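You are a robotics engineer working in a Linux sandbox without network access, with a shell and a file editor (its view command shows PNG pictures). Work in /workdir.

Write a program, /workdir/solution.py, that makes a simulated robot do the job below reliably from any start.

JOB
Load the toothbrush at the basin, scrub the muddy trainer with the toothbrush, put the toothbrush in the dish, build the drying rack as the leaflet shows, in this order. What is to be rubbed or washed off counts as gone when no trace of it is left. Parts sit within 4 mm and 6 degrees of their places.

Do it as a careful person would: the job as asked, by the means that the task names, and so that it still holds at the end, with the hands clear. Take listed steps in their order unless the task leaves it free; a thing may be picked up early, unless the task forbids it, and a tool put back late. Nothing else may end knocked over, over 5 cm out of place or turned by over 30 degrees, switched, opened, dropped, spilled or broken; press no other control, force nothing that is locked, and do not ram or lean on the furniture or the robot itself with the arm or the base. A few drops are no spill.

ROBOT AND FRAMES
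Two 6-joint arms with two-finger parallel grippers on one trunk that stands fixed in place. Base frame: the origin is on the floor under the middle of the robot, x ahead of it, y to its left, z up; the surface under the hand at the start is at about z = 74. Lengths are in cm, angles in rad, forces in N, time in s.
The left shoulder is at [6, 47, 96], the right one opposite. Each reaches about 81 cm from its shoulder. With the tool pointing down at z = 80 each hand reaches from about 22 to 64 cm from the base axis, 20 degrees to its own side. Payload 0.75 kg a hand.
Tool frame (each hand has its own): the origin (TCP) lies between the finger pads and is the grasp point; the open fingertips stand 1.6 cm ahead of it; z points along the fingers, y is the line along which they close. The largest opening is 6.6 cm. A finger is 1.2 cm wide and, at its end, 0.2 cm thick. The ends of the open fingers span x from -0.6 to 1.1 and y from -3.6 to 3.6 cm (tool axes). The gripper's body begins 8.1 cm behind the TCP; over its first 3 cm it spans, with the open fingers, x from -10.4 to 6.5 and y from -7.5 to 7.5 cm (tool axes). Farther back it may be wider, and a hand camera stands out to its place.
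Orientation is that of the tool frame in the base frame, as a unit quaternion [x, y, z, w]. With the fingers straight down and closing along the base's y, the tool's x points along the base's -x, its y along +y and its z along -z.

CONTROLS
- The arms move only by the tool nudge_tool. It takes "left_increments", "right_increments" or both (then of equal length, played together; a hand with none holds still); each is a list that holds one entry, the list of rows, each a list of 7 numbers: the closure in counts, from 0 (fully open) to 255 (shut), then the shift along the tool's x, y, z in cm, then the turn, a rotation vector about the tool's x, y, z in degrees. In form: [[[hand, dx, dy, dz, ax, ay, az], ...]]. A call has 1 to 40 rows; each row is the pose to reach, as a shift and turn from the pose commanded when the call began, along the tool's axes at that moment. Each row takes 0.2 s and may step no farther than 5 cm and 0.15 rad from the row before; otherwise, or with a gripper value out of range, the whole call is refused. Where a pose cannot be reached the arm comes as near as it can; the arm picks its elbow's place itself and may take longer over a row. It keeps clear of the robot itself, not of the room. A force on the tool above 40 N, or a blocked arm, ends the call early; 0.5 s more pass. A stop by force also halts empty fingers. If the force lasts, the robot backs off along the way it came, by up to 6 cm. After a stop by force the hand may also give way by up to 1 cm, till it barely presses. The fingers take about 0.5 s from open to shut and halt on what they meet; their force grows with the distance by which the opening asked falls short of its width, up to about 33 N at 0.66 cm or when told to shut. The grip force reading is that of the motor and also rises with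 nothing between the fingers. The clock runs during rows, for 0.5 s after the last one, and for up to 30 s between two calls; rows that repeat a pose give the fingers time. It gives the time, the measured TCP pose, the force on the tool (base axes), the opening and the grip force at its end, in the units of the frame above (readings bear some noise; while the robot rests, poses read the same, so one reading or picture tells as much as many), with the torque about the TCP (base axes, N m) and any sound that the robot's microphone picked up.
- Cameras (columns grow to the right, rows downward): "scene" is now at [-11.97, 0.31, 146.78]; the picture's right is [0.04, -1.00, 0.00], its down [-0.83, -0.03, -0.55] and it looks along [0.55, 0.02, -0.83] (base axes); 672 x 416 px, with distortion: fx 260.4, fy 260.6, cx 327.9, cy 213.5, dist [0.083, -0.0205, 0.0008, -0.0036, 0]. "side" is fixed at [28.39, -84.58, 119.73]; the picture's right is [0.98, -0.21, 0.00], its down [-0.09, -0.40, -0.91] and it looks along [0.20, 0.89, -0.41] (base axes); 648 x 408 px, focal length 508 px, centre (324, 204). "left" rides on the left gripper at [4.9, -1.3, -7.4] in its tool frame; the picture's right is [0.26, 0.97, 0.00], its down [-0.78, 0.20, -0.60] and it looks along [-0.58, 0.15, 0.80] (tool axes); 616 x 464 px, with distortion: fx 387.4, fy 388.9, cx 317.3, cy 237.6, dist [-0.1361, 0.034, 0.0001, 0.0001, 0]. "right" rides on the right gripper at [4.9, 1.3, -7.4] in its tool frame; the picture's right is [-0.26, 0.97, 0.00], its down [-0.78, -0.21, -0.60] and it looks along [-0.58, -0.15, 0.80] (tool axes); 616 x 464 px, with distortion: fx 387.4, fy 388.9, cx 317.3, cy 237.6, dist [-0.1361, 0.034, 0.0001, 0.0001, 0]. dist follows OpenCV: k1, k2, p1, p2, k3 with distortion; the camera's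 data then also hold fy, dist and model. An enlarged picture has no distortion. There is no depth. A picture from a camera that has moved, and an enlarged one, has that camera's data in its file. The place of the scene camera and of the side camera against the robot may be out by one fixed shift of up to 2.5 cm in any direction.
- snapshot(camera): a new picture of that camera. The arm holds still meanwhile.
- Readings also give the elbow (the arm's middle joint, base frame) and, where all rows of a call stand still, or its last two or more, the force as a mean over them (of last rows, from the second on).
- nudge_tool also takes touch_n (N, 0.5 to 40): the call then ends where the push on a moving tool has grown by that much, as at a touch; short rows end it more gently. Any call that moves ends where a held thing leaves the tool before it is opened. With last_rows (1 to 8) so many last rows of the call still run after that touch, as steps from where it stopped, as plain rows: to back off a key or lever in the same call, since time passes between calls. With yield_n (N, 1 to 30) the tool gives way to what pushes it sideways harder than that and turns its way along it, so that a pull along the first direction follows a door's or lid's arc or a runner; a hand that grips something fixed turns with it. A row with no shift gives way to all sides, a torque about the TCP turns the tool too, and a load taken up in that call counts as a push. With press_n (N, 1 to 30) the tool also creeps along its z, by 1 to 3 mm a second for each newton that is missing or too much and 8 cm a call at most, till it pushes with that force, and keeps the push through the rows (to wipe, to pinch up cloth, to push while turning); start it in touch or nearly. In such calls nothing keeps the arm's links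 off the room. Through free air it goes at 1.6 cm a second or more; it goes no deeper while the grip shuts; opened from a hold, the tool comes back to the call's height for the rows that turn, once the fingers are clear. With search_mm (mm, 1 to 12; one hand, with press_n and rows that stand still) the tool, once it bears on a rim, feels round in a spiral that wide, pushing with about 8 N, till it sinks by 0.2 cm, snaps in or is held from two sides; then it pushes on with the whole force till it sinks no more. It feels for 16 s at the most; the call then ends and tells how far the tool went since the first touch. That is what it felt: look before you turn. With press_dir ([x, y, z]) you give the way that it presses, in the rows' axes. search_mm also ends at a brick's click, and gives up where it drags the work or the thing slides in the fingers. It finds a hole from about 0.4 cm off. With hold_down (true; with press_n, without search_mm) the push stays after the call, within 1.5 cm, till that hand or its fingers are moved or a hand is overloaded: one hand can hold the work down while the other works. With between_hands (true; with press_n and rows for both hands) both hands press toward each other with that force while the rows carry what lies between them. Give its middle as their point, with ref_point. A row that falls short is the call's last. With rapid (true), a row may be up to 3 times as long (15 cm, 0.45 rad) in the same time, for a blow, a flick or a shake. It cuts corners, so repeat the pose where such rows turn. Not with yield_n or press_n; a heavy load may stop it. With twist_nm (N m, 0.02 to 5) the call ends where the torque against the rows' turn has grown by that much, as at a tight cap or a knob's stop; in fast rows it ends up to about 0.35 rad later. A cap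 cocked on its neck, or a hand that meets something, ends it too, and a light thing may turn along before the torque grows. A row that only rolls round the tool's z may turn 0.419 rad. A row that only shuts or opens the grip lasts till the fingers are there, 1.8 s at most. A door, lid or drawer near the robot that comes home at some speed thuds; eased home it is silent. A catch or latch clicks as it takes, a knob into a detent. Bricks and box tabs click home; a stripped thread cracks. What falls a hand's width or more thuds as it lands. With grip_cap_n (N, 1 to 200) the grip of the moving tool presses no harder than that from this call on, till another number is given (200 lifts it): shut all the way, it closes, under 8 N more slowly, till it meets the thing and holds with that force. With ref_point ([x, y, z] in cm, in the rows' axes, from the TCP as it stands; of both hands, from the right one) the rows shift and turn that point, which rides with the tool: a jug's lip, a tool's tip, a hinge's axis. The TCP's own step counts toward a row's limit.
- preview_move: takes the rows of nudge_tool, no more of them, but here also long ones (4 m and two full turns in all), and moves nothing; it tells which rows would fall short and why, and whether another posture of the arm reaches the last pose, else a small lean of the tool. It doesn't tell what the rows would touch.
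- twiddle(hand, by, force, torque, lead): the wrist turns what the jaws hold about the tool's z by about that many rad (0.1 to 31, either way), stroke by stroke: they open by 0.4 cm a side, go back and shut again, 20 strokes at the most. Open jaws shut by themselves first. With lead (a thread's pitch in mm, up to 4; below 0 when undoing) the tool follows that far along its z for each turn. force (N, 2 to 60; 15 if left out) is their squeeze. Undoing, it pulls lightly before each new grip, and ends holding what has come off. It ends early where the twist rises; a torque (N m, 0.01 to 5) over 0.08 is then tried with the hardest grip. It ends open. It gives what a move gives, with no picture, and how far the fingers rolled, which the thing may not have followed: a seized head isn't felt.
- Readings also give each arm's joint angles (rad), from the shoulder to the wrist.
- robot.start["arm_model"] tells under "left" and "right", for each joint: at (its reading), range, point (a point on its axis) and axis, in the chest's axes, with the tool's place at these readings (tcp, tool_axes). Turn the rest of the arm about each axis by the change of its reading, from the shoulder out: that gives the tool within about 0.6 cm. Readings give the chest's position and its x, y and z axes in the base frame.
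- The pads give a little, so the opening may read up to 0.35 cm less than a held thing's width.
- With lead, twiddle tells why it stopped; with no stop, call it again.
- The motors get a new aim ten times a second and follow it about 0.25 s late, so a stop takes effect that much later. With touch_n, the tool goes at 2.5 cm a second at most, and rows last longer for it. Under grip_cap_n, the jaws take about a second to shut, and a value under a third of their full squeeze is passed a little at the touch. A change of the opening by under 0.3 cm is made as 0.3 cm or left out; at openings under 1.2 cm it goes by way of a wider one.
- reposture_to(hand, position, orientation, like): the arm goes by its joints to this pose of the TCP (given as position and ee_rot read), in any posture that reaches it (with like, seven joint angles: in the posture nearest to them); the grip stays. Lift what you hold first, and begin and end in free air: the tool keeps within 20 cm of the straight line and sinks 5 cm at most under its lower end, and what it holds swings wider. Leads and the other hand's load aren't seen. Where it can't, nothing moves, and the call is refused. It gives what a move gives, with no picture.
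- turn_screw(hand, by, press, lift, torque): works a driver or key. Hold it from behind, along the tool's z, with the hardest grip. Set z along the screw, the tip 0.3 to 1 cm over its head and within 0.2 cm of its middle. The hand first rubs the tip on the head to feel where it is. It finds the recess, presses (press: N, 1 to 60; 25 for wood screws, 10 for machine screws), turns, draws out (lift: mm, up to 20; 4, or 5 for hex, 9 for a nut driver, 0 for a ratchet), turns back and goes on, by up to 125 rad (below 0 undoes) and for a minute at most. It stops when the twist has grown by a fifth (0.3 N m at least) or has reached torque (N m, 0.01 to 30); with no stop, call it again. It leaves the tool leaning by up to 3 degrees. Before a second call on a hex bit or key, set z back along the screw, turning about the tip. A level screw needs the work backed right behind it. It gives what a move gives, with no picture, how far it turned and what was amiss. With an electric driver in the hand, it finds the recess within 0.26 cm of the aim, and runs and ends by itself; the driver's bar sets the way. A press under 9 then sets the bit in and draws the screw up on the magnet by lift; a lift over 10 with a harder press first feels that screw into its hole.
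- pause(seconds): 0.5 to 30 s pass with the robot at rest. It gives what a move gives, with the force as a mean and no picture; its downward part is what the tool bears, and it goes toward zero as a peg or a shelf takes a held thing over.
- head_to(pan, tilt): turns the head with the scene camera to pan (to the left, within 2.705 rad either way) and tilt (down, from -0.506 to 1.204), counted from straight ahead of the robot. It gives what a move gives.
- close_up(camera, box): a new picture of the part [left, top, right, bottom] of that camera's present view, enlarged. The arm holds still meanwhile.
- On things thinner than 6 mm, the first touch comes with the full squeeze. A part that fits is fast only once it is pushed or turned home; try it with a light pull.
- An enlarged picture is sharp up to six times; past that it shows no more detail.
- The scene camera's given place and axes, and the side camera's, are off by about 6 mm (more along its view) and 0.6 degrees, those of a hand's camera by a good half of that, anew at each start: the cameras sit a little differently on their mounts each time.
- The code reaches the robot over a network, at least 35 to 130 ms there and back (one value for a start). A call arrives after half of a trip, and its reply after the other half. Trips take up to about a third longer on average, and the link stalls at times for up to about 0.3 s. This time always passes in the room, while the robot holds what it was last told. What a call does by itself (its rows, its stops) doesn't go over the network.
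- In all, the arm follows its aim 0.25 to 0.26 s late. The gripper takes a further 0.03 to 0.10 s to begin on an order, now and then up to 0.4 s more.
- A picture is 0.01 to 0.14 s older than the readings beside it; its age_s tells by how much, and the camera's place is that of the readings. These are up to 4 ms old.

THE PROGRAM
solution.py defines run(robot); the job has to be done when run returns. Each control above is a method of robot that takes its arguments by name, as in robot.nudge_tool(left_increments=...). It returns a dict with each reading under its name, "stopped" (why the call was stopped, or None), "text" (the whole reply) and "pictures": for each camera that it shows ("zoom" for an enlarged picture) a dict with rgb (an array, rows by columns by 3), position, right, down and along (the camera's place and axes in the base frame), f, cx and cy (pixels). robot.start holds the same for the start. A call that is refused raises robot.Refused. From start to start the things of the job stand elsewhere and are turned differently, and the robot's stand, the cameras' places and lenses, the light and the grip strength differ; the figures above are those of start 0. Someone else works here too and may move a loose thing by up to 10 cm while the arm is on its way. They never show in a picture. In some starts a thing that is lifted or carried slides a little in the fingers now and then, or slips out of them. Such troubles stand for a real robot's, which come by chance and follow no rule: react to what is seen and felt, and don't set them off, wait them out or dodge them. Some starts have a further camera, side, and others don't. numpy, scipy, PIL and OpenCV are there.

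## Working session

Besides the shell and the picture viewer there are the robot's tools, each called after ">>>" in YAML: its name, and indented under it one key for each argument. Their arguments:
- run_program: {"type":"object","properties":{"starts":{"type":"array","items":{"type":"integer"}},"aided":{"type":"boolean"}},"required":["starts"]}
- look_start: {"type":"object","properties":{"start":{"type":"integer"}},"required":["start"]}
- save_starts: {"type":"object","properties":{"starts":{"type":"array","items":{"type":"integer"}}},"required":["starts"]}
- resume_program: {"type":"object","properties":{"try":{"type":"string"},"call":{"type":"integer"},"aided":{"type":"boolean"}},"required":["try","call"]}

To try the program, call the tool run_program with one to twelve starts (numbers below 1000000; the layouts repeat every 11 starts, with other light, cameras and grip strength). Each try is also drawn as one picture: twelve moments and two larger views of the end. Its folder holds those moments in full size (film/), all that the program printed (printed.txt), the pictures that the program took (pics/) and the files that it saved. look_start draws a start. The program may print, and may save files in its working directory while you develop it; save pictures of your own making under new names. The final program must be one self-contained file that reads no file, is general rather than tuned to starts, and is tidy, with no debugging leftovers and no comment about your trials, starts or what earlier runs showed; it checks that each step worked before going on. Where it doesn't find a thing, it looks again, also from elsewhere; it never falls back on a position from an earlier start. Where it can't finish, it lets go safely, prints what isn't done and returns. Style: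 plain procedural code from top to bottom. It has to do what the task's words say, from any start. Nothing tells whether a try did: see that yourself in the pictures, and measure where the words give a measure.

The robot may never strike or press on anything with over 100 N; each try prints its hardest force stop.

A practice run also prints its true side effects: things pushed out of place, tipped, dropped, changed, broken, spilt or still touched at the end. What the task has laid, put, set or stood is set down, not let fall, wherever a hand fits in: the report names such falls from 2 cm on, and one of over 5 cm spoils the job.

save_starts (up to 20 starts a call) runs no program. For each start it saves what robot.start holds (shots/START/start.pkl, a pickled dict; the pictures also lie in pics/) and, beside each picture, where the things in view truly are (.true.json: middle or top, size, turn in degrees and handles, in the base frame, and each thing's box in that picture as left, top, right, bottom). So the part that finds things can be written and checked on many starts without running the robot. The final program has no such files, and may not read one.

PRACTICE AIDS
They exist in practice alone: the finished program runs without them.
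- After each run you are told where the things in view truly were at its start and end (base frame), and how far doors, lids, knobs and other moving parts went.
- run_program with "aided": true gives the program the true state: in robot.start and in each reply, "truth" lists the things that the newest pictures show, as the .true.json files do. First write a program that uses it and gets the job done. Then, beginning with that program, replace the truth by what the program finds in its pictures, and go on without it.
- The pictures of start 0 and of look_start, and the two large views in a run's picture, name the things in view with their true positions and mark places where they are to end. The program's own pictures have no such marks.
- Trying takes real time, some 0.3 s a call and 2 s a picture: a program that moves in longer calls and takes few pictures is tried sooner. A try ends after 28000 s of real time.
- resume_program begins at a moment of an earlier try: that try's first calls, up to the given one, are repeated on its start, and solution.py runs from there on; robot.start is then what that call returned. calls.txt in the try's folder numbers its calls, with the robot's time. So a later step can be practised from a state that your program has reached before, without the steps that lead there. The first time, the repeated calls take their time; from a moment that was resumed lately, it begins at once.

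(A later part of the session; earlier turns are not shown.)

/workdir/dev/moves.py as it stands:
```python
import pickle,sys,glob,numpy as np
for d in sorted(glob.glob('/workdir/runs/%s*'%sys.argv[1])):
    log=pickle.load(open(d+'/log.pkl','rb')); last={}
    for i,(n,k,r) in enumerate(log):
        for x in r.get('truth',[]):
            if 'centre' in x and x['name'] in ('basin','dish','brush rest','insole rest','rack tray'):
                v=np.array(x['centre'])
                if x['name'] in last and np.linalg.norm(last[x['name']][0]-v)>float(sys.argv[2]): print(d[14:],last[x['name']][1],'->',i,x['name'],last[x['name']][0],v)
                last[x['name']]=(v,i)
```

>>> run_program:
  starts: [74,75,76,77,78,79,80,81,82,83,84]
  aided: true

```text
start 74: the program ran to its end; ended at 812 s after 602 calls; force stops 0; side effects: none; picture: runs/042_start74/film.png
truly, at the start (base frame, cm): toothbrush middle [62.8, 51.1, 76.0], turned 27.0 degrees; basin middle [76.1, 32.0, 77.0], turned -11.0 degrees; muddy trainer middle [42.5, 28.6, 79.3], turned -3.0 degrees; dish top [35.5, 56.1, 74.4], turned -91.0 degrees; rack tray middle [41.6, 4.0, 75.4], turned -92.0 degrees; side frame middle [67.0, 10.7, 74.6], turned 90.0 degrees; cross rail middle [41.0, -14.0, 74.9], turned 0.0 degrees; side frame middle [66.3, -11.5, 74.6], turned 89.0 degrees; cross rail middle [41.0, -19.0, 74.9], turned 0.0 degrees; washed trainer middle [40.0, 40.5, 79.3], turned 0.0 degrees; left washed insole middle [28.4, -26.7, 75.8], turned -7.0 degrees; right washed insole middle [27.0, -38.4, 75.8], turned -7.0 degrees; dish middle [35.5, 56.1, 74.8], turned -91.0 degrees; brush rest middle [61.1, 50.2, 75.1], turned -63.0 degrees; insole ball middle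 [37.4, -28.0, 75.8], turned to -0.0 degrees (shut -50.0, open 65.0); insole toe middle [42.6, -28.9, 75.8], turned to 0.0 degrees (shut -50.0, open 65.0)
truly, at the end (base frame, cm): toothbrush middle [35.5, 56.2, 74.9], turned 179.0 degrees; basin middle [76.1, 32.0, 77.0], turned -11.0 degrees; muddy trainer middle [41.5, -1.7, 80.2], turned -1.0 degrees; dish top [35.5, 56.1, 74.4], turned -91.0 degrees; rack tray middle [41.6, 4.1, 75.4], turned -92.0 degrees; side frame middle [42.1, 17.3, 82.6], turned 88.0 degrees; cross rail middle [47.7, 4.0, 90.2], turned 88.0 degrees; side frame middle [41.2, -9.1, 82.6], turned -92.0 degrees; cross rail middle [35.7, 4.5, 90.2], turned 88.0 degrees; washed trainer middle [41.7, 9.6, 80.2], turned -3.0 degrees; left washed insole middle [37.1, 9.9, 91.0], turned -2.0 degrees; right washed insole middle [36.7, -1.5, 91.0], turned -2.0 degrees; dish middle [35.5, 56.1, 74.8], turned -91.0 degrees; insole rest middle [34.1, -33.3, 74.8], turned -97.0 degrees
truly, parts that move: insole ball turns from -50 (shut) to 65 (open) degrees: -0 at the start, -15 to 5.6 on the way, -14.7 at the end; insole toe turns from -50 (shut) to 65 (open) degrees: 0 at the start, -3.3 to 0 on the way, -3.2 at the end; insole ball turns from -50 (shut) to 65 (open) degrees: -0 at the start, -0 to -0 on the way, -0 at the end; insole ball turns from -50 (shut) to 65 (open) degrees: -0 at the start, -0 to -0 on the way, -0 at the end; insole toe turns from -50 (shut) to 65 (open) degrees: 0 at the start, 0 to 0 on the way, 0 at the end; insole toe turns from -50 (shut) to 65 (open) degrees: 0 at the start, 0 to 0 on the way, 0 at the end; insole ball turns from -50 (shut) to 65 (open) degrees: 0.4 at the start, 0.4 to 0.4 on the way, 0.4 at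 the end; insole ball turns from -50 (shut) to 65 (open) degrees: -14.7 at the start, -14.7 to -14.7 on the way, -14.7 at the end
All done.

start 75: the program ran to its end; ended at 846 s after 656 calls; force stops 0; side effects: none; picture: runs/042_start75/film.png
truly, at the start (base frame, cm): toothbrush middle [55.3, 46.2, 76.0], turned -17.0 degrees; basin middle [62.8, 29.5, 77.0], turned 56.0 degrees; muddy trainer middle [37.2, 22.3, 79.3], turned -3.0 degrees; dish top [30.5, 51.0, 74.4], turned -111.0 degrees; rack tray middle [37.0, -0.4, 75.4], turned -92.0 degrees; side frame middle [64.6, 6.1, 74.6], turned 93.0 degrees; cross rail middle [35.4, -19.7, 74.9], turned -1.0 degrees; side frame middle [62.2, -16.2, 74.6], turned 89.0 degrees; cross rail middle [34.7, -24.6, 74.9], turned 0.0 degrees; washed trainer middle [32.9, 34.3, 79.3], turned 1.0 degrees; left washed insole middle [30.4, -35.0, 75.8], turned -2.0 degrees; right washed insole middle [29.9, -46.8, 75.8], turned -2.0 degrees; insole ball middle [39.5, -35.5, 75.8], turned to -0.0 degrees (shut -50.0, open 65.0); insole toe middle [44.7, -36.1, 75.8], turned to 0.0 degrees (shut -50.0, open 65.0); insole rest middle [36.6, -41.2, 74.8], turned -92.0 degrees
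truly, at the end (base frame, cm): toothbrush middle [30.2, 51.0, 74.9], turned -21.0 degrees; basin middle [62.8, 29.5, 77.0], turned 56.0 degrees; muddy trainer middle [36.8, -6.4, 80.2], turned -2.0 degrees; dish top [30.5, 51.0, 74.4], turned -111.0 degrees; rack tray middle [37.1, -0.6, 75.4], turned -92.0 degrees; side frame middle [37.6, 12.6, 82.6], turned 88.0 degrees; cross rail middle [43.0, -0.8, 90.2], turned -92.0 degrees; side frame middle [36.6, -13.8, 82.6], turned -92.0 degrees; cross rail middle [31.1, -0.5, 90.2], turned 88.0 degrees; washed trainer middle [37.3, 4.9, 80.2], turned -2.0 degrees; left washed insole middle [32.6, 5.4, 91.0], turned -2.0 degrees; right washed insole middle [32.1, -6.2, 91.0], turned -2.0 degrees; dish middle [30.5, 51.0, 74.8], turned -111.0 degrees; insole rest middle [36.6, -41.2, 74.8], turned -92.0 degrees; brush rest middle [53.3, 46.9, 75.1], turned -107.0 degrees
truly, parts that move: insole ball turns from -50 (shut) to 65 (open) degrees: -0 at the start, -14.9 to 1.5 on the way, -14.7 at the end; insole toe turns from -50 (shut) to 65 (open) degrees: 0 at the start, -3.3 to 0 on the way, -3.3 at the end; insole ball turns from -50 (shut) to 65 (open) degrees: -0 at the start, -0 to -0 on the way, -0 at the end; insole ball turns from -50 (shut) to 65 (open) degrees: -0 at the start, -0 to -0 on the way, -0 at the end; insole toe turns from -50 (shut) to 65 (open) degrees: 0 at the start, 0 to 0 on the way, 0 at the end; insole toe turns from -50 (shut) to 65 (open) degrees: 0 at the start, 0 to 0 on the way, 0 at the end; insole ball turns from -50 (shut) to 65 (open) degrees: -0 at the start, -0 to -0 on the way, -0 at the end; insole ball turns from -50 (shut) to 65 (open) degrees: -14.7 at the start, -14.7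 to -14.7 on the way, -14.7 at the end
Trying again: the right trainer has slipped out of the fingers
All done.

start 76: the program ran to its end; ended at 763 s after 562 calls; force stops 0; side effects: none; picture: runs/042_start76/film.png
truly, at the start (base frame, cm): toothbrush middle [62.4, 43.5, 76.0], turned -9.0 degrees; basin middle [65.1, 30.2, 77.0], turned 80.0 degrees; muddy trainer middle [36.7, 23.4, 79.3], turned -4.0 degrees; dish top [30.5, 50.5, 74.4], turned -76.0 degrees; rack tray middle [36.2, -0.7, 75.4], turned -87.0 degrees; side frame middle [65.3, 8.4, 74.6], turned 90.0 degrees; cross rail middle [36.0, -19.0, 74.9], turned 0.0 degrees; side frame middle [61.7, -14.4, 74.6], turned 91.0 degrees; cross rail middle [37.8, -26.8, 74.9], turned 0.0 degrees; washed trainer middle [36.8, 35.8, 79.3], turned -1.0 degrees; left washed insole middle [44.5, -34.0, 75.8], turned -6.0 degrees; right washed insole middle [43.3, -45.8, 75.8], turned -6.0 degrees; dish middle [30.5, 50.5, 74.8], turned -76.0 degrees; brush rest middle [60.5, 43.8, 75.1], turned -99.0 degrees
truly, at the end (base frame, cm): toothbrush middle [30.7, 50.6, 74.9], turned 14.0 degrees; basin middle [65.1, 30.2, 77.0], turned 80.0 degrees; muddy trainer middle [36.5, -6.1, 80.2], turned 4.0 degrees; dish top [30.5, 50.5, 74.4], turned -76.0 degrees; rack tray middle [36.2, -0.5, 75.4], turned -87.0 degrees; side frame middle [35.6, 12.7, 82.6], turned 93.0 degrees; cross rail middle [42.2, -0.3, 90.2], turned -87.0 degrees; side frame middle [37.0, -13.7, 82.6], turned -87.0 degrees; cross rail middle [30.2, -0.7, 90.2], turned 93.0 degrees; washed trainer middle [36.0, 5.1, 80.2], turned 4.0 degrees; left washed insole middle [31.0, 5.1, 91.0], turned 3.0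 degrees; right washed insole middle [31.8, -6.5, 91.0], turned 3.0 degrees; dish middle [30.5, 50.5, 74.8], turned -76.0 degrees
truly, parts that move: insole ball turns from -50 (shut) to 65 (open) degrees: -0 at the start, -14.7 to 7.8 on the way, -14.5 at the end; insole ball turns from -50 (shut) to 65 (open) degrees: -0 at the start, -0 to -0 on the way, -0 at the end; insole toe turns from -50 (shut) to 65 (open) degrees: 0 at the start, -3.6 to 0 on the way, -3.2 at the end; insole ball turns from -50 (shut) to 65 (open) degrees: -0 at the start, -0 to -0 on the way, -0 at the end; insole toe turns from -50 (shut) to 65 (open) degrees: 0 at the start, 0 to 0 on the way, 0 at the end; insole toe turns from -50 (shut) to 65 (open) degrees: 0 at the start, 0 to 0 on the way, 0 at the end; insole ball turns from -50 (shut) to 65 (open) degrees: 3.6 at the start, 3.6 to 3.6 on the way, 3.6 at the end; insole ball turns from -50 (shut) to 65 (open) degrees: -14.5 at the start, -14.5 to -14.5 on the way, -14.5 at the end
All done.

start 77: the program ran to its end; ended at 765 s after 590 calls; force stops 0; side effects: none; picture: runs/042_start77/film.png
truly, at the start (base frame, cm): toothbrush middle [51.9, 53.9, 76.0], turned 5.0 degrees; basin middle [67.3, 40.6, 77.0], turned -162.0 degrees; muddy trainer middle [35.5, 33.7, 79.3], turned 3.0 degrees; dish top [34.3, 61.7, 74.4], turned -88.0 degrees; rack tray middle [33.9, 10.9, 75.4], turned -89.0 degrees; side frame middle [63.0, 18.8, 74.6], turned 88.0 degrees; cross rail middle [37.3, -8.7, 74.9], turned -2.0 degrees; side frame middle [61.8, -2.9, 74.6], turned 92.0 degrees; cross rail middle [38.0, -15.4, 74.9], turned 0.0 degrees; washed trainer middle [35.0, 45.5, 79.3], turned 0.0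 degrees; left washed insole middle [35.8, -23.7, 75.8], turned 1.0 degrees; right washed insole middle [36.0, -35.5, 75.8], turned 1.0 degrees; insole ball middle [44.9, -23.7, 75.8], turned to -0.0 degrees (shut -50.0, open 65.0); insole toe middle [50.2, -24.0, 75.8], turned to 0.0 degrees (shut -50.0, open 65.0); insole rest middle [42.4, -29.5, 74.8], turned -89.0 degrees; brush rest middle [50.0, 53.7, 75.1], turned -85.0 degrees
truly, at the end (base frame, cm): toothbrush middle [34.1, 61.7, 74.9], turned 2.0 degrees; basin middle [67.3, 40.6, 77.0], turned -162.0 degrees; muddy trainer middle [34.0, 5.3, 80.2], turned 2.0 degrees; dish top [34.3, 61.7, 74.4], turned -88.0 degrees; rack tray middle [33.9, 10.9, 75.4], turned -88.0 degrees; side frame middle [33.6, 24.1, 82.6], turned 92.0 degrees; cross rail middle [39.9, 11.1, 90.2], turned -88.0 degrees; side frame middle [34.3, -2.3, 82.6], turned -88.0 degrees; cross rail middle [27.9, 10.9, 90.2], turned 92.0 degrees; washed trainer middle [33.8, 16.4, 80.2], turned 1.0 degrees; left washed insole middle [28.9, 16.6, 91.0], turned 1.0 degrees; right washed insole middle [29.2, 4.9, 91.0], turned 2.0 degrees; dish middle [34.3, 61.7, 74.8], turned -88.0 degrees; brush rest middle [50.0, 53.7, 75.1], turned -85.0 degrees
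truly, parts that move: insole ball turns from -50 (shut) to 65 (open) degrees: -0 at the start, -14.9 to 12 on the way, -14.7 at the end; insole toe turns from -50 (shut) to 65 (open) degrees: 0 at the start, -3.8 to 0.3 on the way, -3.3 at the end; insole ball turns from -50 (shut) to 65 (open) degrees: -0 at the start, -0 to -0 on the way, -0 at the end; insole ball turns from -50 (shut) to 65 (open) degrees: -0 at the start, -0 to -0 on the way, -0 at the end; insole toe turns from -50 (shut) to 65 (open) degrees: 0 at the start, 0 to 0 on the way, 0 at the end; insole toe turns from -50 (shut) to 65 (open) degrees: 0 at the start, 0 to 0 on the way, 0 at the end; insole ball turns from -50 (shut) to 65 (open) degrees: 1.9 at the start, 1.9 to 1.9 on the way, 1.9 at the end; insole ball turns from -50 (shut) to 65 (open) degrees: -14.5 at the start, -14.5 to -14.5 on the way, -14.5 at the end
Trying again: the frame2 has slipped out of the fingers
All done.

start 78: the program ran to its end; ended at 671 s after 435 calls; force stops 0; side effects: none; picture: runs/042_start78/film.png
truly, at the start (base frame, cm): toothbrush middle [58.1, 48.1, 76.0], turned -14.0 degrees; basin middle [71.8, 30.3, 77.0], turned -158.0 degrees; muddy trainer middle [45.7, 23.5, 79.3], turned 5.0 degrees; dish top [34.8, 50.7, 74.4], turned -90.0 degrees; rack tray middle [40.0, -0.5, 75.4], turned -90.0 degrees; side frame middle [64.9, 6.9, 74.6], turned 89.0 degrees; cross rail middle [38.8, -19.5, 74.9], turned -1.0 degrees; side frame middle [66.1, -18.7, 74.6], turned 87.0 degrees; cross rail middle [41.2, -25.3, 74.9], turned 1.0 degrees; washed trainer middle [40.0, 35.5, 79.3], turned 0.0 degrees; left washed insole middle [44.9, -35.8, 75.8], turned 3.0 degrees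; right washed insole middle [45.5, -47.6, 75.8], turned 3.0 degrees; dish middle [34.8, 50.7, 74.8], turned -90.0 degrees; brush rest middle [56.2, 48.6, 75.1], turned -104.0 degrees
truly, at the end (base frame, cm): toothbrush middle [34.8, 50.8, 74.9], turned -180.0 degrees; basin middle [71.8, 30.3, 77.0], turned -158.0 degrees; muddy trainer middle [40.0, -6.0, 80.2], turned 2.0 degrees; dish top [34.8, 50.7, 74.4], turned -90.0 degrees; rack tray middle [40.0, -0.4, 75.4], turned -90.0 degrees; side frame middle [64.9, 6.9, 74.6], turned 89.0 degrees; cross rail middle [38.8, -19.5, 74.9], turned -1.0 degrees; side frame middle [65.9, -19.6, 74.6], turned 87.0 degrees; cross rail middle [41.2, -25.3, 74.9], turned 1.0 degrees; washed trainer middle [40.0, 5.2, 80.2], turned 1.0 degrees; left washed insole middle [44.9, -35.8, 75.8], turned 3.0 degrees; right washed insole middle [45.5, -47.6, 75.8], turned 3.0 degrees; dish middle [34.8, 50.7, 74.8], turned -90.0 degrees
truly, parts that move: insole ball turns from -50 (shut) to 65 (open) degrees: -0 at the start, -0 to -0 on the way, -0 at the end; insole ball turns from -50 (shut) to 65 (open) degrees: -0 at the start, -0 to -0 on the way, -0 at the end; insole ball turns from -50 (shut) to 65 (open) degrees: -0 at the start, -0 to -0 on the way, -0 at the end; insole toe turns from -50 (shut) to 65 (open) degrees: 0 at the start, 0 to 0 on the way, 0 at the end; insole toe turns from -50 (shut) to 65 (open) degrees: 0 at the start, 0 to 0 on the way, 0 at the end; insole toe turns from -50 (shut) to 65 (open) degrees: 0 at the start, 0 to 0 on the way, 0 at the end
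Trying again: the fingers have missed the frame1
Trying again: the fingers have missed the frame1
Trying again: the fingers have missed the frame1
Trying again: the fingers have missed the frame1
Trying again: the fingers have missed the frame1
Trying again: the fingers have missed the frame1
Trying again: the fingers have missed the frame1
Trying again: the fingers have missed the frame1
Trying again: the fingers have missed the frame1
Trying again: the fingers have missed the frame1
Trying again: the fingers have missed the frame1
Trying again: the fingers have missed the frame1
Not done: placing the frame1, placing the frame2, placing the rail2, placing the rail1, placing the left insole, placing the right insole

start 79: the program ran to its end; ended at 873 s after 630 calls; force stops 0; side effects: none; picture: runs/042_start79/film.png
truly, at the start (base frame, cm): toothbrush middle [66.1, 49.8, 76.0], turned 18.0 degrees; basin middle [65.3, 29.2, 77.0], turned 82.0 degrees; muddy trainer middle [38.0, 26.1, 79.3], turned -1.0 degrees; dish top [36.4, 51.3, 74.4], turned -89.0 degrees; rack tray middle [42.3, 4.1, 75.4], turned -90.0 degrees; side frame middle [67.7, 9.7, 74.6], turned 97.0 degrees; cross rail middle [40.7, -14.7, 74.9], turned -3.0 degrees; side frame middle [66.3, -11.9, 74.6], turned 89.0 degrees; cross rail middle [40.3, -20.7, 74.9], turned 1.0 degrees; washed trainer middle [38.0, 39.0, 79.3], turned 4.0 degrees; left washed insole middle [37.9, -34.0, 75.8], turned 22.0 degrees; right washed insole middle [42.5, -44.9, 75.8], turned 22.0 degrees; insole ball middle [46.4, -30.7, 75.8], turned to -0.0 degrees (shut -50.0, open 65.0); insole toe middle [51.4, -29.0, 75.8], turned to 0.0 degrees (shut -50.0, open 65.0); dish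 middle [36.4, 51.3, 74.8], turned -89.0 degrees; insole rest middle [46.2, -37.0, 74.8], turned -68.0 degrees
truly, at the end (base frame, cm): toothbrush middle [36.3, 51.4, 74.9], turned -179.0 degrees; basin middle [65.3, 29.2, 77.0], turned 82.0 degrees; muddy trainer middle [42.5, -1.4, 80.2], turned 1.0 degrees; dish top [36.4, 51.3, 74.4], turned -89.0 degrees; rack tray middle [42.3, 4.1, 75.4], turned -90.0 degrees; side frame middle [42.3, 17.3, 82.6], turned 90.0 degrees; cross rail middle [48.4, 4.0, 90.2], turned 90.0 degrees; side frame middle [42.4, -9.1, 82.6], turned -90.0 degrees; cross rail middle [36.4, 4.0, 90.2], turned 90.0 degrees; washed trainer middle [42.3, 9.8, 80.2], turned 1.0 degrees; left washed insole middle [37.6, 9.9, 91.0], turned 0.0 degrees; right washed insole middle [37.5, -1.6, 91.0], turned 0.0 degrees; dish middle [36.4, 51.3, 74.8], turned -89.0 degrees
truly, parts that move: insole ball turns from -50 (shut) to 65 (open) degrees: -0 at the start, -15 to 4.5 on the way, -13.3 at the end; insole toe turns from -50 (shut) to 65 (open) degrees: 0 at the start, -3.6 to 0.4 on the way, -3.3 at the end; insole ball turns from -50 (shut) to 65 (open) degrees: -0 at the start, -0 to 1.5 on the way, 1.5 at the end; insole ball turns from -50 (shut) to 65 (open) degrees: -0 at the start, -0 to -0 on the way, -0 at the end; insole toe turns from -50 (shut) to 65 (open) degrees: 0 at the start, 0 to 0 on the way, 0 at the end; insole toe turns from -50 (shut) to 65 (open) degrees: 0 at the start, 0 to 0 on the way, 0 at the end; insole ball turns from -50 (shut) to 65 (open) degrees: -14.6 at the start, -14.6 to -14.6 on the way, -14.6 at the end; insole ball turns from -50 (shut) to 65 (open) degrees: -0 at the start, -0 to -0 on the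 way, -0 at the end
All done.

start 80: the program ran to its end; ended at 853 s after 595 calls; force stops 0; side effects: none; picture: runs/042_start80/film.png
truly, at the start (base frame, cm): toothbrush middle [59.8, 50.1, 76.0], turned 4.0 degrees; basin middle [74.9, 34.0, 77.0], turned -52.0 degrees; muddy trainer middle [47.5, 27.0, 79.3], turned 6.0 degrees; dish top [35.9, 53.8, 74.4], turned -79.0 degrees; rack tray middle [43.0, 4.3, 75.4], turned -90.0 degrees; side frame middle [67.1, 10.4, 74.6], turned 88.0 degrees; cross rail middle [38.2, -14.2, 74.9], turned 3.0 degrees; side frame middle [67.0, -9.2, 74.6], turned 90.0 degrees; cross rail middle [42.1, -20.5, 74.9], turned 2.0 degrees; washed trainer middle [40.4, 40.5, 79.3], turned -1.0 degrees; left washed insole middle [33.1, -32.1, 75.8], turned 14.0 degrees; right washed insole middle [36.0, -43.6, 75.8], turned 14.0 degrees; insole ball middle [42.0, -30.1, 75.8], turned to -0.0 degrees (shut -50.0, open 65.0); insole toe middle [47.1, -29.1, 75.8], turned to 0.0 degrees (shut -50.0, open 65.0); dish middle [35.9, 53.8, 74.8], turned -79.0 degrees; insole rest middle [40.8, -36.3, 74.8], turned -76.0 degrees
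truly, at the end (base frame, cm): toothbrush middle [35.9, 53.8, 74.9], turned 5.0 degrees; basin middle [74.9, 34.0, 77.0], turned -52.0 degrees; muddy trainer middle [42.9, -1.2, 80.2], turned 0.0 degrees; dish top [35.9, 53.8, 74.4], turned -79.0 degrees; rack tray middle [43.0, 4.3, 75.4], turned -90.0 degrees; side frame middle [43.0, 17.5, 82.6], turned 90.0 degrees; cross rail middle [49.0, 4.3, 90.2], turned 90.0 degrees; side frame middle [43.0, -8.9, 82.6], turned -90.0 degrees; cross rail middle [37.0, 4.5, 90.2], turned 90.0 degrees; washed trainer middle [42.9, 10.0, 80.2], turned 0.0 degrees; left washed insole middle [38.0, 10.1, 91.0], turned 0.0 degrees; right washed insole middle [38.2, -1.5, 91.0], turned 0.0 degrees; dish middle [35.9, 53.8, 74.8], turned -79.0 degrees; insole rest middle [40.8, -36.3, 74.8], turned -76.0 degrees
truly, parts that move: insole ball turns from -50 (shut) to 65 (open) degrees: -0 at the start, -14.7 to 9.7 on the way, -14.7 at the end; insole toe turns from -50 (shut) to 65 (open) degrees: 0 at the start, -3.7 to 0.4 on the way, -3.3 at the end; insole ball turns from -50 (shut) to 65 (open) degrees: -0 at the start, -0 to -0 on the way, -0 at the end; insole ball turns from -50 (shut) to 65 (open) degrees: -0 at the start, -0 to -0 on the way, -0 at the end; insole toe turns from -50 (shut) to 65 (open) degrees: 0 at the start, 0 to 0 on the way, 0 at the end; insole toe turns from -50 (shut) to 65 (open) degrees: 0 at the start, 0 to 0 on the way, 0 at the end; insole ball turns from -50 (shut) to 65 (open) degrees: 1.2 at the start, 1.2 to 1.2 on the way, 1.2 at the end; insole ball turns from -50 (shut) to 65 (open) degrees: -14.7 at the start, -14.7 to -14.7 on the way, -14.7 at the end
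All done.

start 81: the program ran to its end; ended at 968 s after 762 calls; force stops 0; side effects: none; picture: runs/042_start81/film.png
truly, at the start (base frame, cm): toothbrush middle [59.7, 52.5, 76.0], turned -1.0 degrees; basin middle [70.9, 37.2, 77.0], turned 155.0 degrees; muddy trainer middle [32.8, 31.4, 79.3], turned 11.0 degrees; dish top [30.3, 61.6, 74.4], turned -97.0 degrees; rack tray middle [35.5, 5.3, 75.4], turned -89.0 degrees; side frame middle [62.0, 15.5, 74.6], turned 102.0 degrees; cross rail middle [42.3, -45.4, 74.9], turned 172.0 degrees; side frame middle [63.5, -7.1, 74.6], turned 85.0 degrees; cross rail middle [36.3, -14.0, 74.9], turned 0.0 degrees; washed trainer middle [33.9, 45.5, 79.3], turned -1.0 degrees; left washed insole middle [31.4, -21.7, 75.8], turned -1.0 degrees; right washed insole middle [31.2, -33.5, 75.8], turned -1.0 degrees; insole ball middle [40.4, -22.0, 75.8], turned to -0.0 degrees (shut -50.0, open 65.0); insole toe middle [45.7, -22.4, 75.8], turned to 0.0 degrees (shut -50.0, open 65.0); insole rest middle [37.8, -27.7, 74.8], turned -91.0 degrees; insole ball middle [40.3, -33.5, 75.8], turned to -0.0 degrees (shut -50.0, open 65.0)
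truly, at the end (base frame, cm): toothbrush middle [30.3, 61.5, 74.9], turned 173.0 degrees; basin middle [70.9, 37.2, 77.0], turned 155.0 degrees; muddy trainer middle [35.6, -0.3, 80.2], turned 1.0 degrees; dish top [30.3, 61.6, 74.4], turned -97.0 degrees; rack tray middle [35.6, 5.4, 75.4], turned -89.0 degrees; side frame middle [35.3, 18.5, 82.7], turned 91.0 degrees; cross rail middle [29.6, 5.2, 90.2], turned 91.0 degrees; side frame middle [35.8, -7.8, 82.6], turned -89.0 degrees; cross rail middle [41.6, 5.6, 90.2], turned -89.0 degrees; washed trainer middle [35.5, 11.0, 80.2], turned 2.0 degrees; left washed insole middle [30.7, 11.1, 91.0], turned 1.0 degrees; right washed insole middle [30.9, -0.6, 91.0], turned 1.0 degrees; dish middle [30.3, 61.6, 74.8], turned -97.0 degrees
truly, parts that move: insole ball turns from -50 (shut) to 65 (open) degrees: -0 at the start, -0 to -0 on the way, -0 at the end; insole toe turns from -50 (shut) to 65 (open) degrees: 0 at the start, -3.5 to 0.4 on the way, -3.2 at the end; insole ball turns from -50 (shut) to 65 (open) degrees: -0 at the start, -0 to -0 on the way, -0 at the end; insole ball turns from -50 (shut) to 65 (open) degrees: -0 at the start, -15.1 to 6.5 on the way, -14.5 at the end; insole toe turns from -50 (shut) to 65 (open) degrees: 0 at the start, 0 to 0 on the way, 0 at the end; insole toe turns from -50 (shut) to 65 (open) degrees: 0 at the start, 0 to 0 on the way, 0 at the end; insole ball turns from -50 (shut) to 65 (open) degrees: -0.3 at the start, -0.3 to -0.3 on the way, -0.3 at the end; insole ball turns from -50 (shut) to 65 (open) degrees: -14.7 at the start, -14.7 to -14.7 on the way, -14.7 at the end
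Trying again: the fingers don't get round the frame1
Trying again: the right arm was stopped: stopped in row 5 (right hand): the held thing left the tool; the commanded pose is now the measured one
Trying again: the left insole has slipped out of the fingers
Trying again: the right arm was stopped: stopped in row 7 (right hand): the held thing left the tool; the commanded pose is now the measured one
Trying again: the right insole has slipped out of the fingers
All done.

start 82: the program ran to its end; ended at 719 s after 554 calls; force stops 0; side effects: none; picture: runs/042_start82/film.png
truly, at the start (base frame, cm): toothbrush middle [52.9, 36.1, 76.0], turned -17.0 degrees; basin middle [72.7, 20.8, 77.0], turned -34.0 degrees; muddy trainer middle [32.5, 14.2, 79.3], turned 0.0 degrees; dish top [31.5, 37.5, 74.4], turned -90.0 degrees; rack tray middle [35.2, -10.9, 75.4], turned -87.0 degrees; side frame middle [61.4, -0.7, 74.6], turned 99.0 degrees; cross rail middle [35.4, -29.5, 74.9], turned 0.0 degrees; side frame middle [62.8, -21.1, 74.6], turned 86.0 degrees; cross rail middle [40.2, -35.6, 74.9], turned 5.0 degrees; washed trainer middle [36.4, 25.6, 79.3], turned 1.0 degrees; left washed insole middle [42.0, -45.7, 75.8], turned 8.0 degrees; right washed insole middle [43.6, -57.4, 75.8], turned 8.0 degrees; dish middle [31.5, 37.5, 74.8], turned -90.0 degrees
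truly, at the end (base frame, cm): toothbrush middle [31.7, 37.4, 74.9], turned 0.0 degrees; basin middle [72.7, 20.8, 77.0], turned -34.0 degrees; muddy trainer middle [35.6, -16.3, 80.2], turned 3.0 degrees; dish top [31.5, 37.5, 74.4], turned -90.0 degrees; rack tray middle [35.2, -10.8, 75.4], turned -87.0 degrees; side frame middle [34.7, 2.4, 82.6], turned 93.0 degrees; cross rail middle [41.2, -10.5, 90.2], turned -87.0 degrees; side frame middle [35.8, -23.9, 82.6], turned -87.0 degrees; cross rail middle [29.3, -11.1, 90.2], turned 93.0 degrees; washed trainer middle [35.0, -5.0, 80.2], turned 3.0 degrees; left washed insole middle [30.3, -5.1, 91.0], turned 2.0 degrees; right washed insole middle [30.7, -16.8, 91.0], turned 3.0 degrees; dish middle [31.5, 37.5, 74.8], turned -90.0 degrees; insole rest middle [49.2, -50.7, 74.8], turned -82.0 degrees
truly, parts that move: insole ball turns from -50 (shut) to 65 (open) degrees: -0 at the start, -0 to -0 on the way, -0 at the end; insole ball turns from -50 (shut) to 65 (open) degrees: -0 at the start, -0 to -0 on the way, -0 at the end; insole ball turns from -50 (shut) to 65 (open) degrees: -0 at the start, -14.8 to 1.6 on the way, -14.7 at the end; insole toe turns from -50 (shut) to 65 (open) degrees: 0 at the start, -3.7 to 0.4 on the way, -3.2 at the end; insole toe turns from -50 (shut) to 65 (open) degrees: 0 at the start, 0 to 0 on the way, 0 at the end; insole toe turns from -50 (shut) to 65 (open) degrees: 0 at the start, 0 to 0 on the way, 0 at the end; insole ball turns from -50 (shut) to 65 (open) degrees: 0.2 at the start, 0.2 to 0.2 on the way, 0.2 at the end; insole ball turns from -50 (shut) to 65 (open) degrees: -14.7 at the start, -14.7 to -14.7 on the way, -14.7 at the end
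All done.

start 83: the program ran to its end; ended at 869 s after 608 calls; force stops 0; side effects: none; picture: runs/042_start83/film.png
truly, at the start (base frame, cm): toothbrush middle [63.8, 50.6, 76.0], turned -22.0 degrees; basin middle [77.2, 32.5, 77.0], turned 102.0 degrees; muddy trainer middle [39.1, 29.3, 79.3], turned 1.0 degrees; dish top [35.5, 55.1, 74.4], turned -97.0 degrees; rack tray middle [39.4, 6.2, 75.4], turned -88.0 degrees; side frame middle [66.6, 12.4, 74.6], turned 90.0 degrees; cross rail middle [38.1, -13.6, 74.9], turned 0.0 degrees; side frame middle [66.5, -7.8, 74.6], turned 99.0 degrees; cross rail middle [38.4, -19.8, 74.9], turned -1.0 degrees; washed trainer middle [38.5, 40.8, 79.3], turned 0.0 degrees; left washed insole middle [44.4, -28.7, 75.8], turned -32.0 degrees; right washed insole middle [38.2, -38.7, 75.8], turned -32.0 degrees; insole ball middle [52.0, -33.6, 75.8], turned to -0.0 degrees (shut -50.0, open 65.0); dish middle [35.5, 55.1, 74.8], turned -97.0 degrees; insole rest middle [46.8, -37.1, 74.8], turned -122.0 degrees; insole toe middle [56.4, -36.7, 75.8], turned to 0.0 degrees (shut -50.0, open 65.0)
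truly, at the end (base frame, cm): toothbrush middle [35.4, 55.1, 74.9], turned 173.0 degrees; basin middle [77.2, 32.5, 77.0], turned 102.0 degrees; muddy trainer middle [39.6, 0.5, 80.2], turned 2.0 degrees; dish top [35.5, 55.1, 74.4], turned -97.0 degrees; rack tray middle [39.5, 6.1, 75.4], turned -88.0 degrees; side frame middle [39.2, 19.3, 82.6], turned 92.0 degrees; cross rail middle [45.5, 6.1, 90.2], turned -88.0 degrees; side frame middle [39.9, -7.1, 82.6], turned -88.0 degrees; cross rail middle [33.5, 5.9, 90.2], turned 92.0 degrees; washed trainer middle [39.4, 11.7, 80.2], turned 2.0 degrees; left washed insole middle [34.5, 11.9, 91.0], turned 2.0 degrees; right washed insole middle [34.8, 0.1, 91.0], turned 2.0 degrees; dish middle [35.5, 55.1, 74.8], turned -97.0 degrees
truly, parts that move: insole ball turns from -50 (shut) to 65 (open) degrees: -0 at the start, -14.8 to 13.3 on the way, -14.7 at the end; insole toe turns from -50 (shut) to 65 (open) degrees: 0 at the start, -3.4 to 0.7 on the way, -3.3 at the end; insole ball turns from -50 (shut) to 65 (open) degrees: -0 at the start, -0 to -0 on the way, -0 at the end; insole ball turns from -50 (shut) to 65 (open) degrees: -0 at the start, -0 to -0 on the way, -0 at the end; insole toe turns from -50 (shut) to 65 (open) degrees: 0 at the start, 0 to 0 on the way, 0 at the end; insole toe turns from -50 (shut) to 65 (open) degrees: 0 at the start, 0 to 0 on the way, 0 at the end; insole ball turns from -50 (shut) to 65 (open) degrees: 1.9 at the start, 1.9 to 1.9 on the way, 1.9 at the end; insole ball turns from -50 (shut) to 65 (open) degrees: -14.6 at the start, -14.6 to -14.6 on the way, -14.6 at the end
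All done.

start 84: the program ran to its end; ended at 696 s after 527 calls; force stops 0; side effects: none; picture: runs/042_start84/film.png
truly, at the start (base frame, cm): toothbrush middle [55.1, 45.2, 76.0], turned 5.0 degrees; basin middle [72.6, 29.4, 77.0], turned -94.0 degrees; muddy trainer middle [34.4, 22.2, 79.3], turned -2.0 degrees; dish top [31.3, 47.2, 74.4], turned -93.0 degrees; rack tray middle [34.7, 0.0, 75.4], turned -91.0 degrees; side frame middle [60.6, 8.0, 74.6], turned 101.0 degrees; cross rail middle [36.2, -18.5, 74.9], turned 0.0 degrees; side frame middle [61.5, -16.6, 74.6], turned 86.0 degrees; cross rail middle [35.4, -23.5, 74.9], turned 0.0 degrees; washed trainer middle [40.3, 35.0, 79.3], turned -5.0 degrees; left washed insole middle [29.8, -31.4, 75.8], turned -11.0 degrees; right washed insole middle [27.6, -43.0, 75.8], turned -11.0 degrees; insole ball middle [38.7, -33.3, 75.8], turned to -0.0 degrees (shut -50.0, open 65.0); insole toe middle [43.8, -34.7, 75.8], turned to 0.0 degrees (shut -50.0, open 65.0); insole rest middle [35.1, -38.5, 74.8], turned -101.0 degrees; dish middle [31.3, 47.2, 74.8], turned -93.0 degrees
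truly, at the end (base frame, cm): toothbrush middle [31.4, 47.1, 74.9], turned 4.0 degrees; basin middle [72.6, 29.4, 77.0], turned -94.0 degrees; muddy trainer middle [34.6, -5.6, 80.2], turned -1.0 degrees; dish top [31.3, 47.2, 74.4], turned -93.0 degrees; rack tray middle [34.8, -0.1, 75.4], turned -91.0 degrees; side frame middle [35.1, 13.0, 82.6], turned 89.0 degrees; cross rail middle [40.9, -0.3, 90.2], turned -91.0 degrees; side frame middle [34.5, -13.3, 82.6], turned -91.0 degrees; cross rail middle [28.8, 0.0, 90.2], turned 89.0 degrees; washed trainer middle [34.9, 5.4, 80.2], turned -1.0 degrees; left washed insole middle [30.2, 5.9, 91.0], turned -1.0 degrees; right washed insole middle [29.9, -5.8, 91.0], turned -1.0 degrees; dish middle [31.3, 47.2, 74.8], turned -93.0 degrees; insole rest middle [35.0, -38.5, 74.8], turned -101.0 degrees
truly, parts that move: insole ball turns from -50 (shut) to 65 (open) degrees: -0 at the start, -14.9 to 8.6 on the way, -14.6 at the end; insole toe turns from -50 (shut) to 65 (open) degrees: 0 at the start, -3.6 to 0 on the way, -3.2 at the end; insole ball turns from -50 (shut) to 65 (open) degrees: -0 at the start, -0 to -0 on the way, -0 at the end; insole ball turns from -50 (shut) to 65 (open) degrees: -0 at the start, -0 to 0.9 on the way, 0.9 at the end; insole toe turns from -50 (shut) to 65 (open) degrees: 0 at the start, 0 to 0 on the way, 0 at the end; insole toe turns from -50 (shut) to 65 (open) degrees: 0 at the start, 0 to 0 on the way, 0 at the end; insole ball turns from -50 (shut) to 65 (open) degrees: -14.6 at the start, -14.6 to -14.6 on the way, -14.6 at the end; insole ball turns from -50 (shut) to 65 (open) degrees: -14.8 at the start, -14.8 to -14.8 on the way, -14.8 at the end
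All done.
```

```bash
cd /workdir/dev; python3 score.py 042; python3 moves.py 042 0.15; grep -n "== frame1" ../runs/042_start78/notes.txt | head -2; sed -n '/== frame1/,$p' ../runs/042_start78/notes.txt | cut -c1-210 | head -70
```

```text
042_start74 worst 0.22 n=9 mt(+0.1 -0.2 +1) wt(-0.1 -0.1 -1) sf(+0.0 +0.0 +0) sf(+0.0 -0.0 +0) cr(+0.1 +0.1 +0) cr(+0.1 +0.2 +0) li(+0.1 -0.2 +0) ri(+0.1 +0.1 +0) brush 0.1 z74.9
042_start75 worst 0.22 n=9 mt(-0.1 -0.2 +0) wt(-0.0 -0.1 +0) sf(-0.0 +0.0 +0) sf(+0.0 -0.0 +0) cr(-0.1 +0.0 +0) cr(+0.0 -0.1 +0) li(+0.1 +0.0 +0) ri(+0.0 +0.0 +0) brush 0.3 z74.9
042_start76 worst 0.12 n=9 mt(+0.0 -0.0 +1) wt(+0.1 +0.0 +1) sf(+0.1 +0.0 +0) sf(+0.1 -0.0 +0) cr(+0.0 -0.1 +0) cr(-0.0 +0.1 +0) li(-0.1 +0.0 +0) ri(+0.1 +0.1 +0) brush 0.2 z74.9
042_start77 worst 0.16 n=9 mt(-0.0 -0.0 +0) wt(+0.0 -0.1 -1) sf(+0.0 +0.0 +0) sf(+0.0 -0.0 +0) cr(+0.0 +0.0 +0) cr(+0.0 +0.2 +0) li(-0.0 +0.0 -1) ri(-0.1 -0.1 +0) brush 0.2 z74.9
042_start78 worst 45.27 n=9 mt(+0.0 +0.0 +2) wt(+0.0 +0.0 +1) sf(+24.9 -5.9 -1) sf(+25.9 -6.0 -3) cr(+4.8 -19.1 -1) cr(-4.8 -24.9 +1) li(+9.7 -41.2 +3) ri(+10.3 -41.4 +3) brush 0.1 z74.9
042_start79 worst 0.21 n=9 mt(+0.2 +0.1 +1) wt(+0.0 +0.1 +1) sf(+0.0 -0.0 +0) sf(+0.0 -0.0 +0) cr(+0.1 -0.1 +0) cr(+0.1 -0.1 +0) li(+0.1 -0.0 +0) ri(-0.0 +0.1 +0) brush 0.1 z74.9
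042_start80 worst 0.20 n=9 mt(-0.1 +0.1 +0) wt(-0.1 +0.1 +0) sf(+0.0 +0.0 +0) sf(+0.0 +0.0 +0) cr(+0.0 +0.0 +0) cr(+0.0 +0.2 +0) li(-0.2 -0.0 +0) ri(+0.0 +0.0 +0) brush 0.0 z74.9
042_start81 worst 0.15 n=9 mt(-0.1 -0.1 +0) wt(+0.0 +0.0 +1) sf(-0.1 -0.1 +0) sf(-0.1 -0.0 +0) cr(-0.0 -0.1 +0) cr(+0.0 +0.1 +0) li(+0.0 -0.0 +0) ri(-0.0 -0.1 +0) brush 0.1 z74.9
042_start82 worst 0.21 n=9 mt(+0.2 +0.1 +1) wt(+0.1 +0.2 +1) sf(+0.1 +0.0 +1) sf(+0.0 +0.1 +1) cr(+0.0 +0.0 +1) cr(+0.1 -0.0 +1) li(+0.2 +0.1 +0) ri(+0.0 +0.0 +1) brush 0.2 z74.9
042_start83 worst 0.16 n=9 mt(-0.0 -0.0 +0) wt(+0.0 +0.0 +0) sf(+0.0 +0.0 +0) sf(+0.0 -0.0 +0) cr(-0.0 -0.2 +0) cr(-0.0 -0.0 +0) li(-0.0 +0.1 +0) ri(-0.1 -0.1 +0) brush 0.1 z74.9
042_start84 worst 0.13 n=9 mt(-0.1 +0.1 +0) wt(-0.0 -0.1 +0) sf(+0.0 -0.1 +0) sf(+0.0 -0.0 +0) cr(+0.1 -0.1 +0) cr(-0.0 -0.0 +0) li(+0.1 +0.1 +0) ri(+0.0 +0.0 +0) brush 0.1 z74.9
042_start75 137 -> 138 brush rest [53.5 46.8 75.1] [53.3 46.9 75.1]
042_start76 255 -> 256 rack tray [36.2 -0.7 75.4] [36.2 -0.5 75.4]
140: 576 == frame1 off by 27.74 False [26.59  2.78  0.2  89.95 -3.52 -3.07]
149: 593 == frame1 off by 27.75 False [26.59  2.77  0.2  89.95 -3.53 -3.09]
 576 == frame1 off by 27.74 False [26.59  2.78  0.2  89.95 -3.52 -3.07]
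 577 move frame1 -0.38
 577 right [-0.74  1.29 12.2 ] [ 0.5  -0.87 -0.  ] [ 39.92 -14.25  74.4 ] [0. 0. 0. 0. 0. 0.]
 583 look frame1 hand [ 0.02 -0.33 -0.02 -0.14 -0.04 -0.12] thing [-0.   -0.    0.    0.   -0.    0.02] 0.96 1774 #277 err [-0.18 -0.35  0.  ] yaw -4.2/87.0 tilt 90.0/90
 586 at grasp [-0.04 -0.09  0.01 -0.06 -0.03  0.03]
 586 width 0.00 [ 0.05  0.07  0.11  0.11 -0.27  0.04]
 587 MISHAP the fingers have missed the frame1 
 593 measure tray [-0. -0.  0.  0.  0.  0.] 0.96 3122 #286
 593 measure frame1 [ 0.01 -0.    0.    0.   -0.   -0.03] 0.94 1557 #287 err [-0.18 -0.35  0.  ] yaw -4.2/87.0 tilt 90.0/90
 593 == frame1 off by 27.75 False [26.59  2.77  0.2  89.95 -3.53 -3.09]
 594 move frame1 -0.39
 594 right [-0.74  1.29 12.2 ] [ 0.5  -0.87 -0.  ] [ 39.92 -14.25  74.4 ] [0. 0. 0. 0. 0. 0.]
 599 look frame1 hand [ 0.36 -0.04  0.01 -0.13 -0.21 -0.09] thing [-0.01 -0.01  0.   -0.    0.   -0.04] 0.99 1811 #290 err [-0.19 -0.36  0.  ] yaw -4.3/87.0 tilt 90.0/90
 600 at grasp [ 0.   -0.08  0.06 -0.06 -0.1   0.07]
 600 width 0.00 [-0.01 -0.16  0.09 -0.16 -0.07 -0.28]
 601 MISHAP the fingers have missed the frame1 
 605 measure tray [ 0.  0.  0.  0. -0. -0.] 0.97 3122 #298
 606 measure frame1 [-0.31 -0.94 -0.   -0.   -0.    0.65] 0.93 1586 #299 err [-0.21 -0.41  0.  ] yaw -3.6/87.0 tilt 90.0/90
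 606 == frame1 off by 27.74 False [26.28  1.83  0.2  89.97 -3.05 -2.61]
 607 move frame1 -0.31
 607 right [-0.6   1.05 12.2 ] [ 0.5  -0.87  0.  ] [ 39.92 -14.25  74.4 ] [0. 0. 0. 0. 0. 0.]
 612 look frame1 hand [-0.56  0.28 -0.43  0.02  0.33  0.27] thing [-0.02 -0.98 -0.    0.   -0.   -0.05] 0.94 2244 #302 err [-0.24 -1.39  0.  ] yaw -3.7/87.0 tilt 90.0/90
 614 at grasp [ 0.08  0.02 -0.02  0.01 -0.22 -0.24]
 614 width 0.00 [-0.02  0.11  0.01 -0.03  0.12  0.28]
 615 MISHAP the fingers have missed the frame1 
 620 measure tray [ 0.  0.  0.  0.  0. -0.] 0.97 3122 #310
 621 measure frame1 [ 0.02  0.98 -0.    0.    0.    0.03] 0.93 1572 #311 err [-0.21 -0.41  0.  ] yaw -3.6/87.0 tilt 90.0/90
 621 == frame1 off by 27.74 False [26.28  1.83  0.2  89.96 -3.07 -2.62]
 622 move frame1 -0.33
 622 right [-0.6   1.05 12.2 ] [ 0.5  -0.87  0.  ] [ 39.92 -14.25  74.4 ] [0. 0. 0. 0. 0. 0.]
 629 look frame1 hand [-0.05  0.9  -0.09  0.18  0.13 -0.12] thing [-0.01 -0.14  0.   -0.   -0.    0.01] 0.99 2344 #314 err [-0.22 -0.54  0.  ] yaw -3.6/87.0 tilt 90.0/90
 631 at grasp [ 0.02  0.07  0.06 -0.02 -0.08 -0.18]
 631 width 0.00 [ 0.04  0.14  0.18  0.04 -0.08  0.15]
 632 MISHAP the fingers have missed the frame1 
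 640 measure tray [-0. -0.  0.  0.  0.  0.] 0.98 3122 #322
 641 measure frame1 [ 0.01  0.13 -0.    0.   -0.    0.02] 0.93 1571 #323 err [-0.21 -0.41  0.  ] yaw -3.6/87.0 tilt 90.0/90
 641 == frame1 off by 27.74 False [26.28  1.82  0.2  89.97 -3.05 -2.6 ]
 642 move frame1 -0.73
 642 right [-3.47  1.29 12.2 ] [ 0.34 -0.94 -0.  ] [ 39.92 -14.25  74.4 ] [0. 0. 0. 0. 0. 0.]
 648 look frame1 hand [ 0.3  -0.54  0.13 -0.26 -0.45 -0.29] thing [-0.01  0.03  0.    0.    0.   -0.06] 0.95 2218 #326 err [-0.22 -0.38  0.  ] yaw -3.7/87.0 tilt 90.0/90
 650 at grasp [ 0.02 -0.    0.06  0.31  0.11 -0.16]
 650 width 0.00 [ 0.08 -0.07  0.13  0.21 -0.05 -0.46]
 651 MISHAP the fingers have missed the frame1 
 656 measure tray [ 0. -0.  0.  0.  0.  0.] 0.98 3122 #334
 657 measure frame1 [-0.   -0.03 -0.    0.   -0.    0.07] 0.93 1575 #335 err [-0.21 -0.4   0.  ] yaw -3.6/87.0 tilt 90.0/90
 657 == frame1 off by 27.73 False [26.27  1.83  0.2  89.97 -3.04 -2.6 ]
 659 move frame1 -0.73
 659 right [-3.47  1.29 12.2 ] [ 0.34 -0.94 -0.  ] [ 39.92 -14.25  74.4 ] [0. 0. 0. 0. 0. 0.]
 665 look frame1 hand [ 0.08 -0.12 -0.1  -0.16 -0.4  -0.06] thing [ 0.   -0.01  0.    0.    0.   -0.04] 0.98 2472 #338 err [-0.21 -0.41  0.  ] yaw -3.6/87.0 tilt 90.0/90
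 671 at grasp [ 0.04  0.02  0.03  0.08 -0.06  0.05]
 672 width 0.00 [ 0.06 -0.07 -0.04  0.19 -0.07 -0.18]
 672 MISHAP the fingers have missed the frame1 
 678 measure tray [-0.  0.  0.  0.  0. -0.] 0.97 3122 #354
 678 measure frame1 [-0.    0.   -0.   -0.   -0.    0.04] 0.93 1565 #355 err [-0.21 -0.41  0.  ] yaw -3.6/87.0 tilt 90.0/90
 678 == frame1 off by 27.74 False [26.28  1.83  0.2  89.97 -3.05 -2.59]
 679 move frame1 -0.73
 679 right [-3.41  1.13 12.2 ] [ 0.34 -0.94 -0.  ] [ 39.92 -14.25  74.4 ] [0. 0. 0. 0. 0. 0.]
 687 look frame1 hand [-0.39  1.02  0.12  0.2   0.31 -0.48] thing [-0.02 -0.09 -0.    0.   -0.    0.48] 0.79 1810 #358 err [-0.16 -0.5  -0.  ] yaw -3.1/87.0 tilt 90.0/90
 688 look frame1 hand [-0.23  0.96  0.14  0.2   0.34 -0.57] thing [ 0.06 -0.11 -0.05  0.72 -0.12  0.68] 0.81 1817 #358 err [-0.05 -0.52 -0.15] yaw -2.9/87.0 tilt 90.7/90
 693 at grasp [ 0.01 -0.07  0.05 -0.12  0.08 -0.09]
 694 width 0.00 [-0.02  0.02  0.03 -0.11  0.05 -0.15]
 694 MISHAP the fingers have missed the frame1 
 702 measure tray [ 0.  0.  0.  0.  0. -0.] 0.97 3122 #371
 703 measure frame1 [ 0.02  0.09  0.    0.   -0.   -0.49] 0.93 1578 #372 err [-0.21 -0.41 -0.  ] yaw -3.6/87.0 tilt 90.0/90
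 703 == frame1 off by 27.74 False [26.28  1.83  0.2  89.97 -3.05 -2.6 ]
 703 move frame1 -0.73
 703 right [-3.41  1.13 12.2 ] [ 0.34 -0.94 -0.  ] [ 39.92 -14.25  74.4 ] [0. 0. 0. 0. 0. 0.]
 710 look frame1 hand [-0.37  0.54 -0.23  0.    0.18 -0.26] thing [-0.   -0.03  0.    0.   -0.    0.08] 0.79 1944 #375 err [-0.2  -0.44 -0.  ] yaw -3.5/87.0 tilt 90.0/90
 711 look frame1 hand [-0.38  0.53 -0.24  0.06  0.16 -0.29] thing [-0.08 -0.05  0.07  0.21 -0.02  0.44] 0.94 1957 #375 err [-0.23 -0.46  0.04] yaw -3.2/87.0 tilt 90.2/90
 714 at grasp [-0.05 -0.   -0.05 -0.1   0.01 -0.1 ]
```

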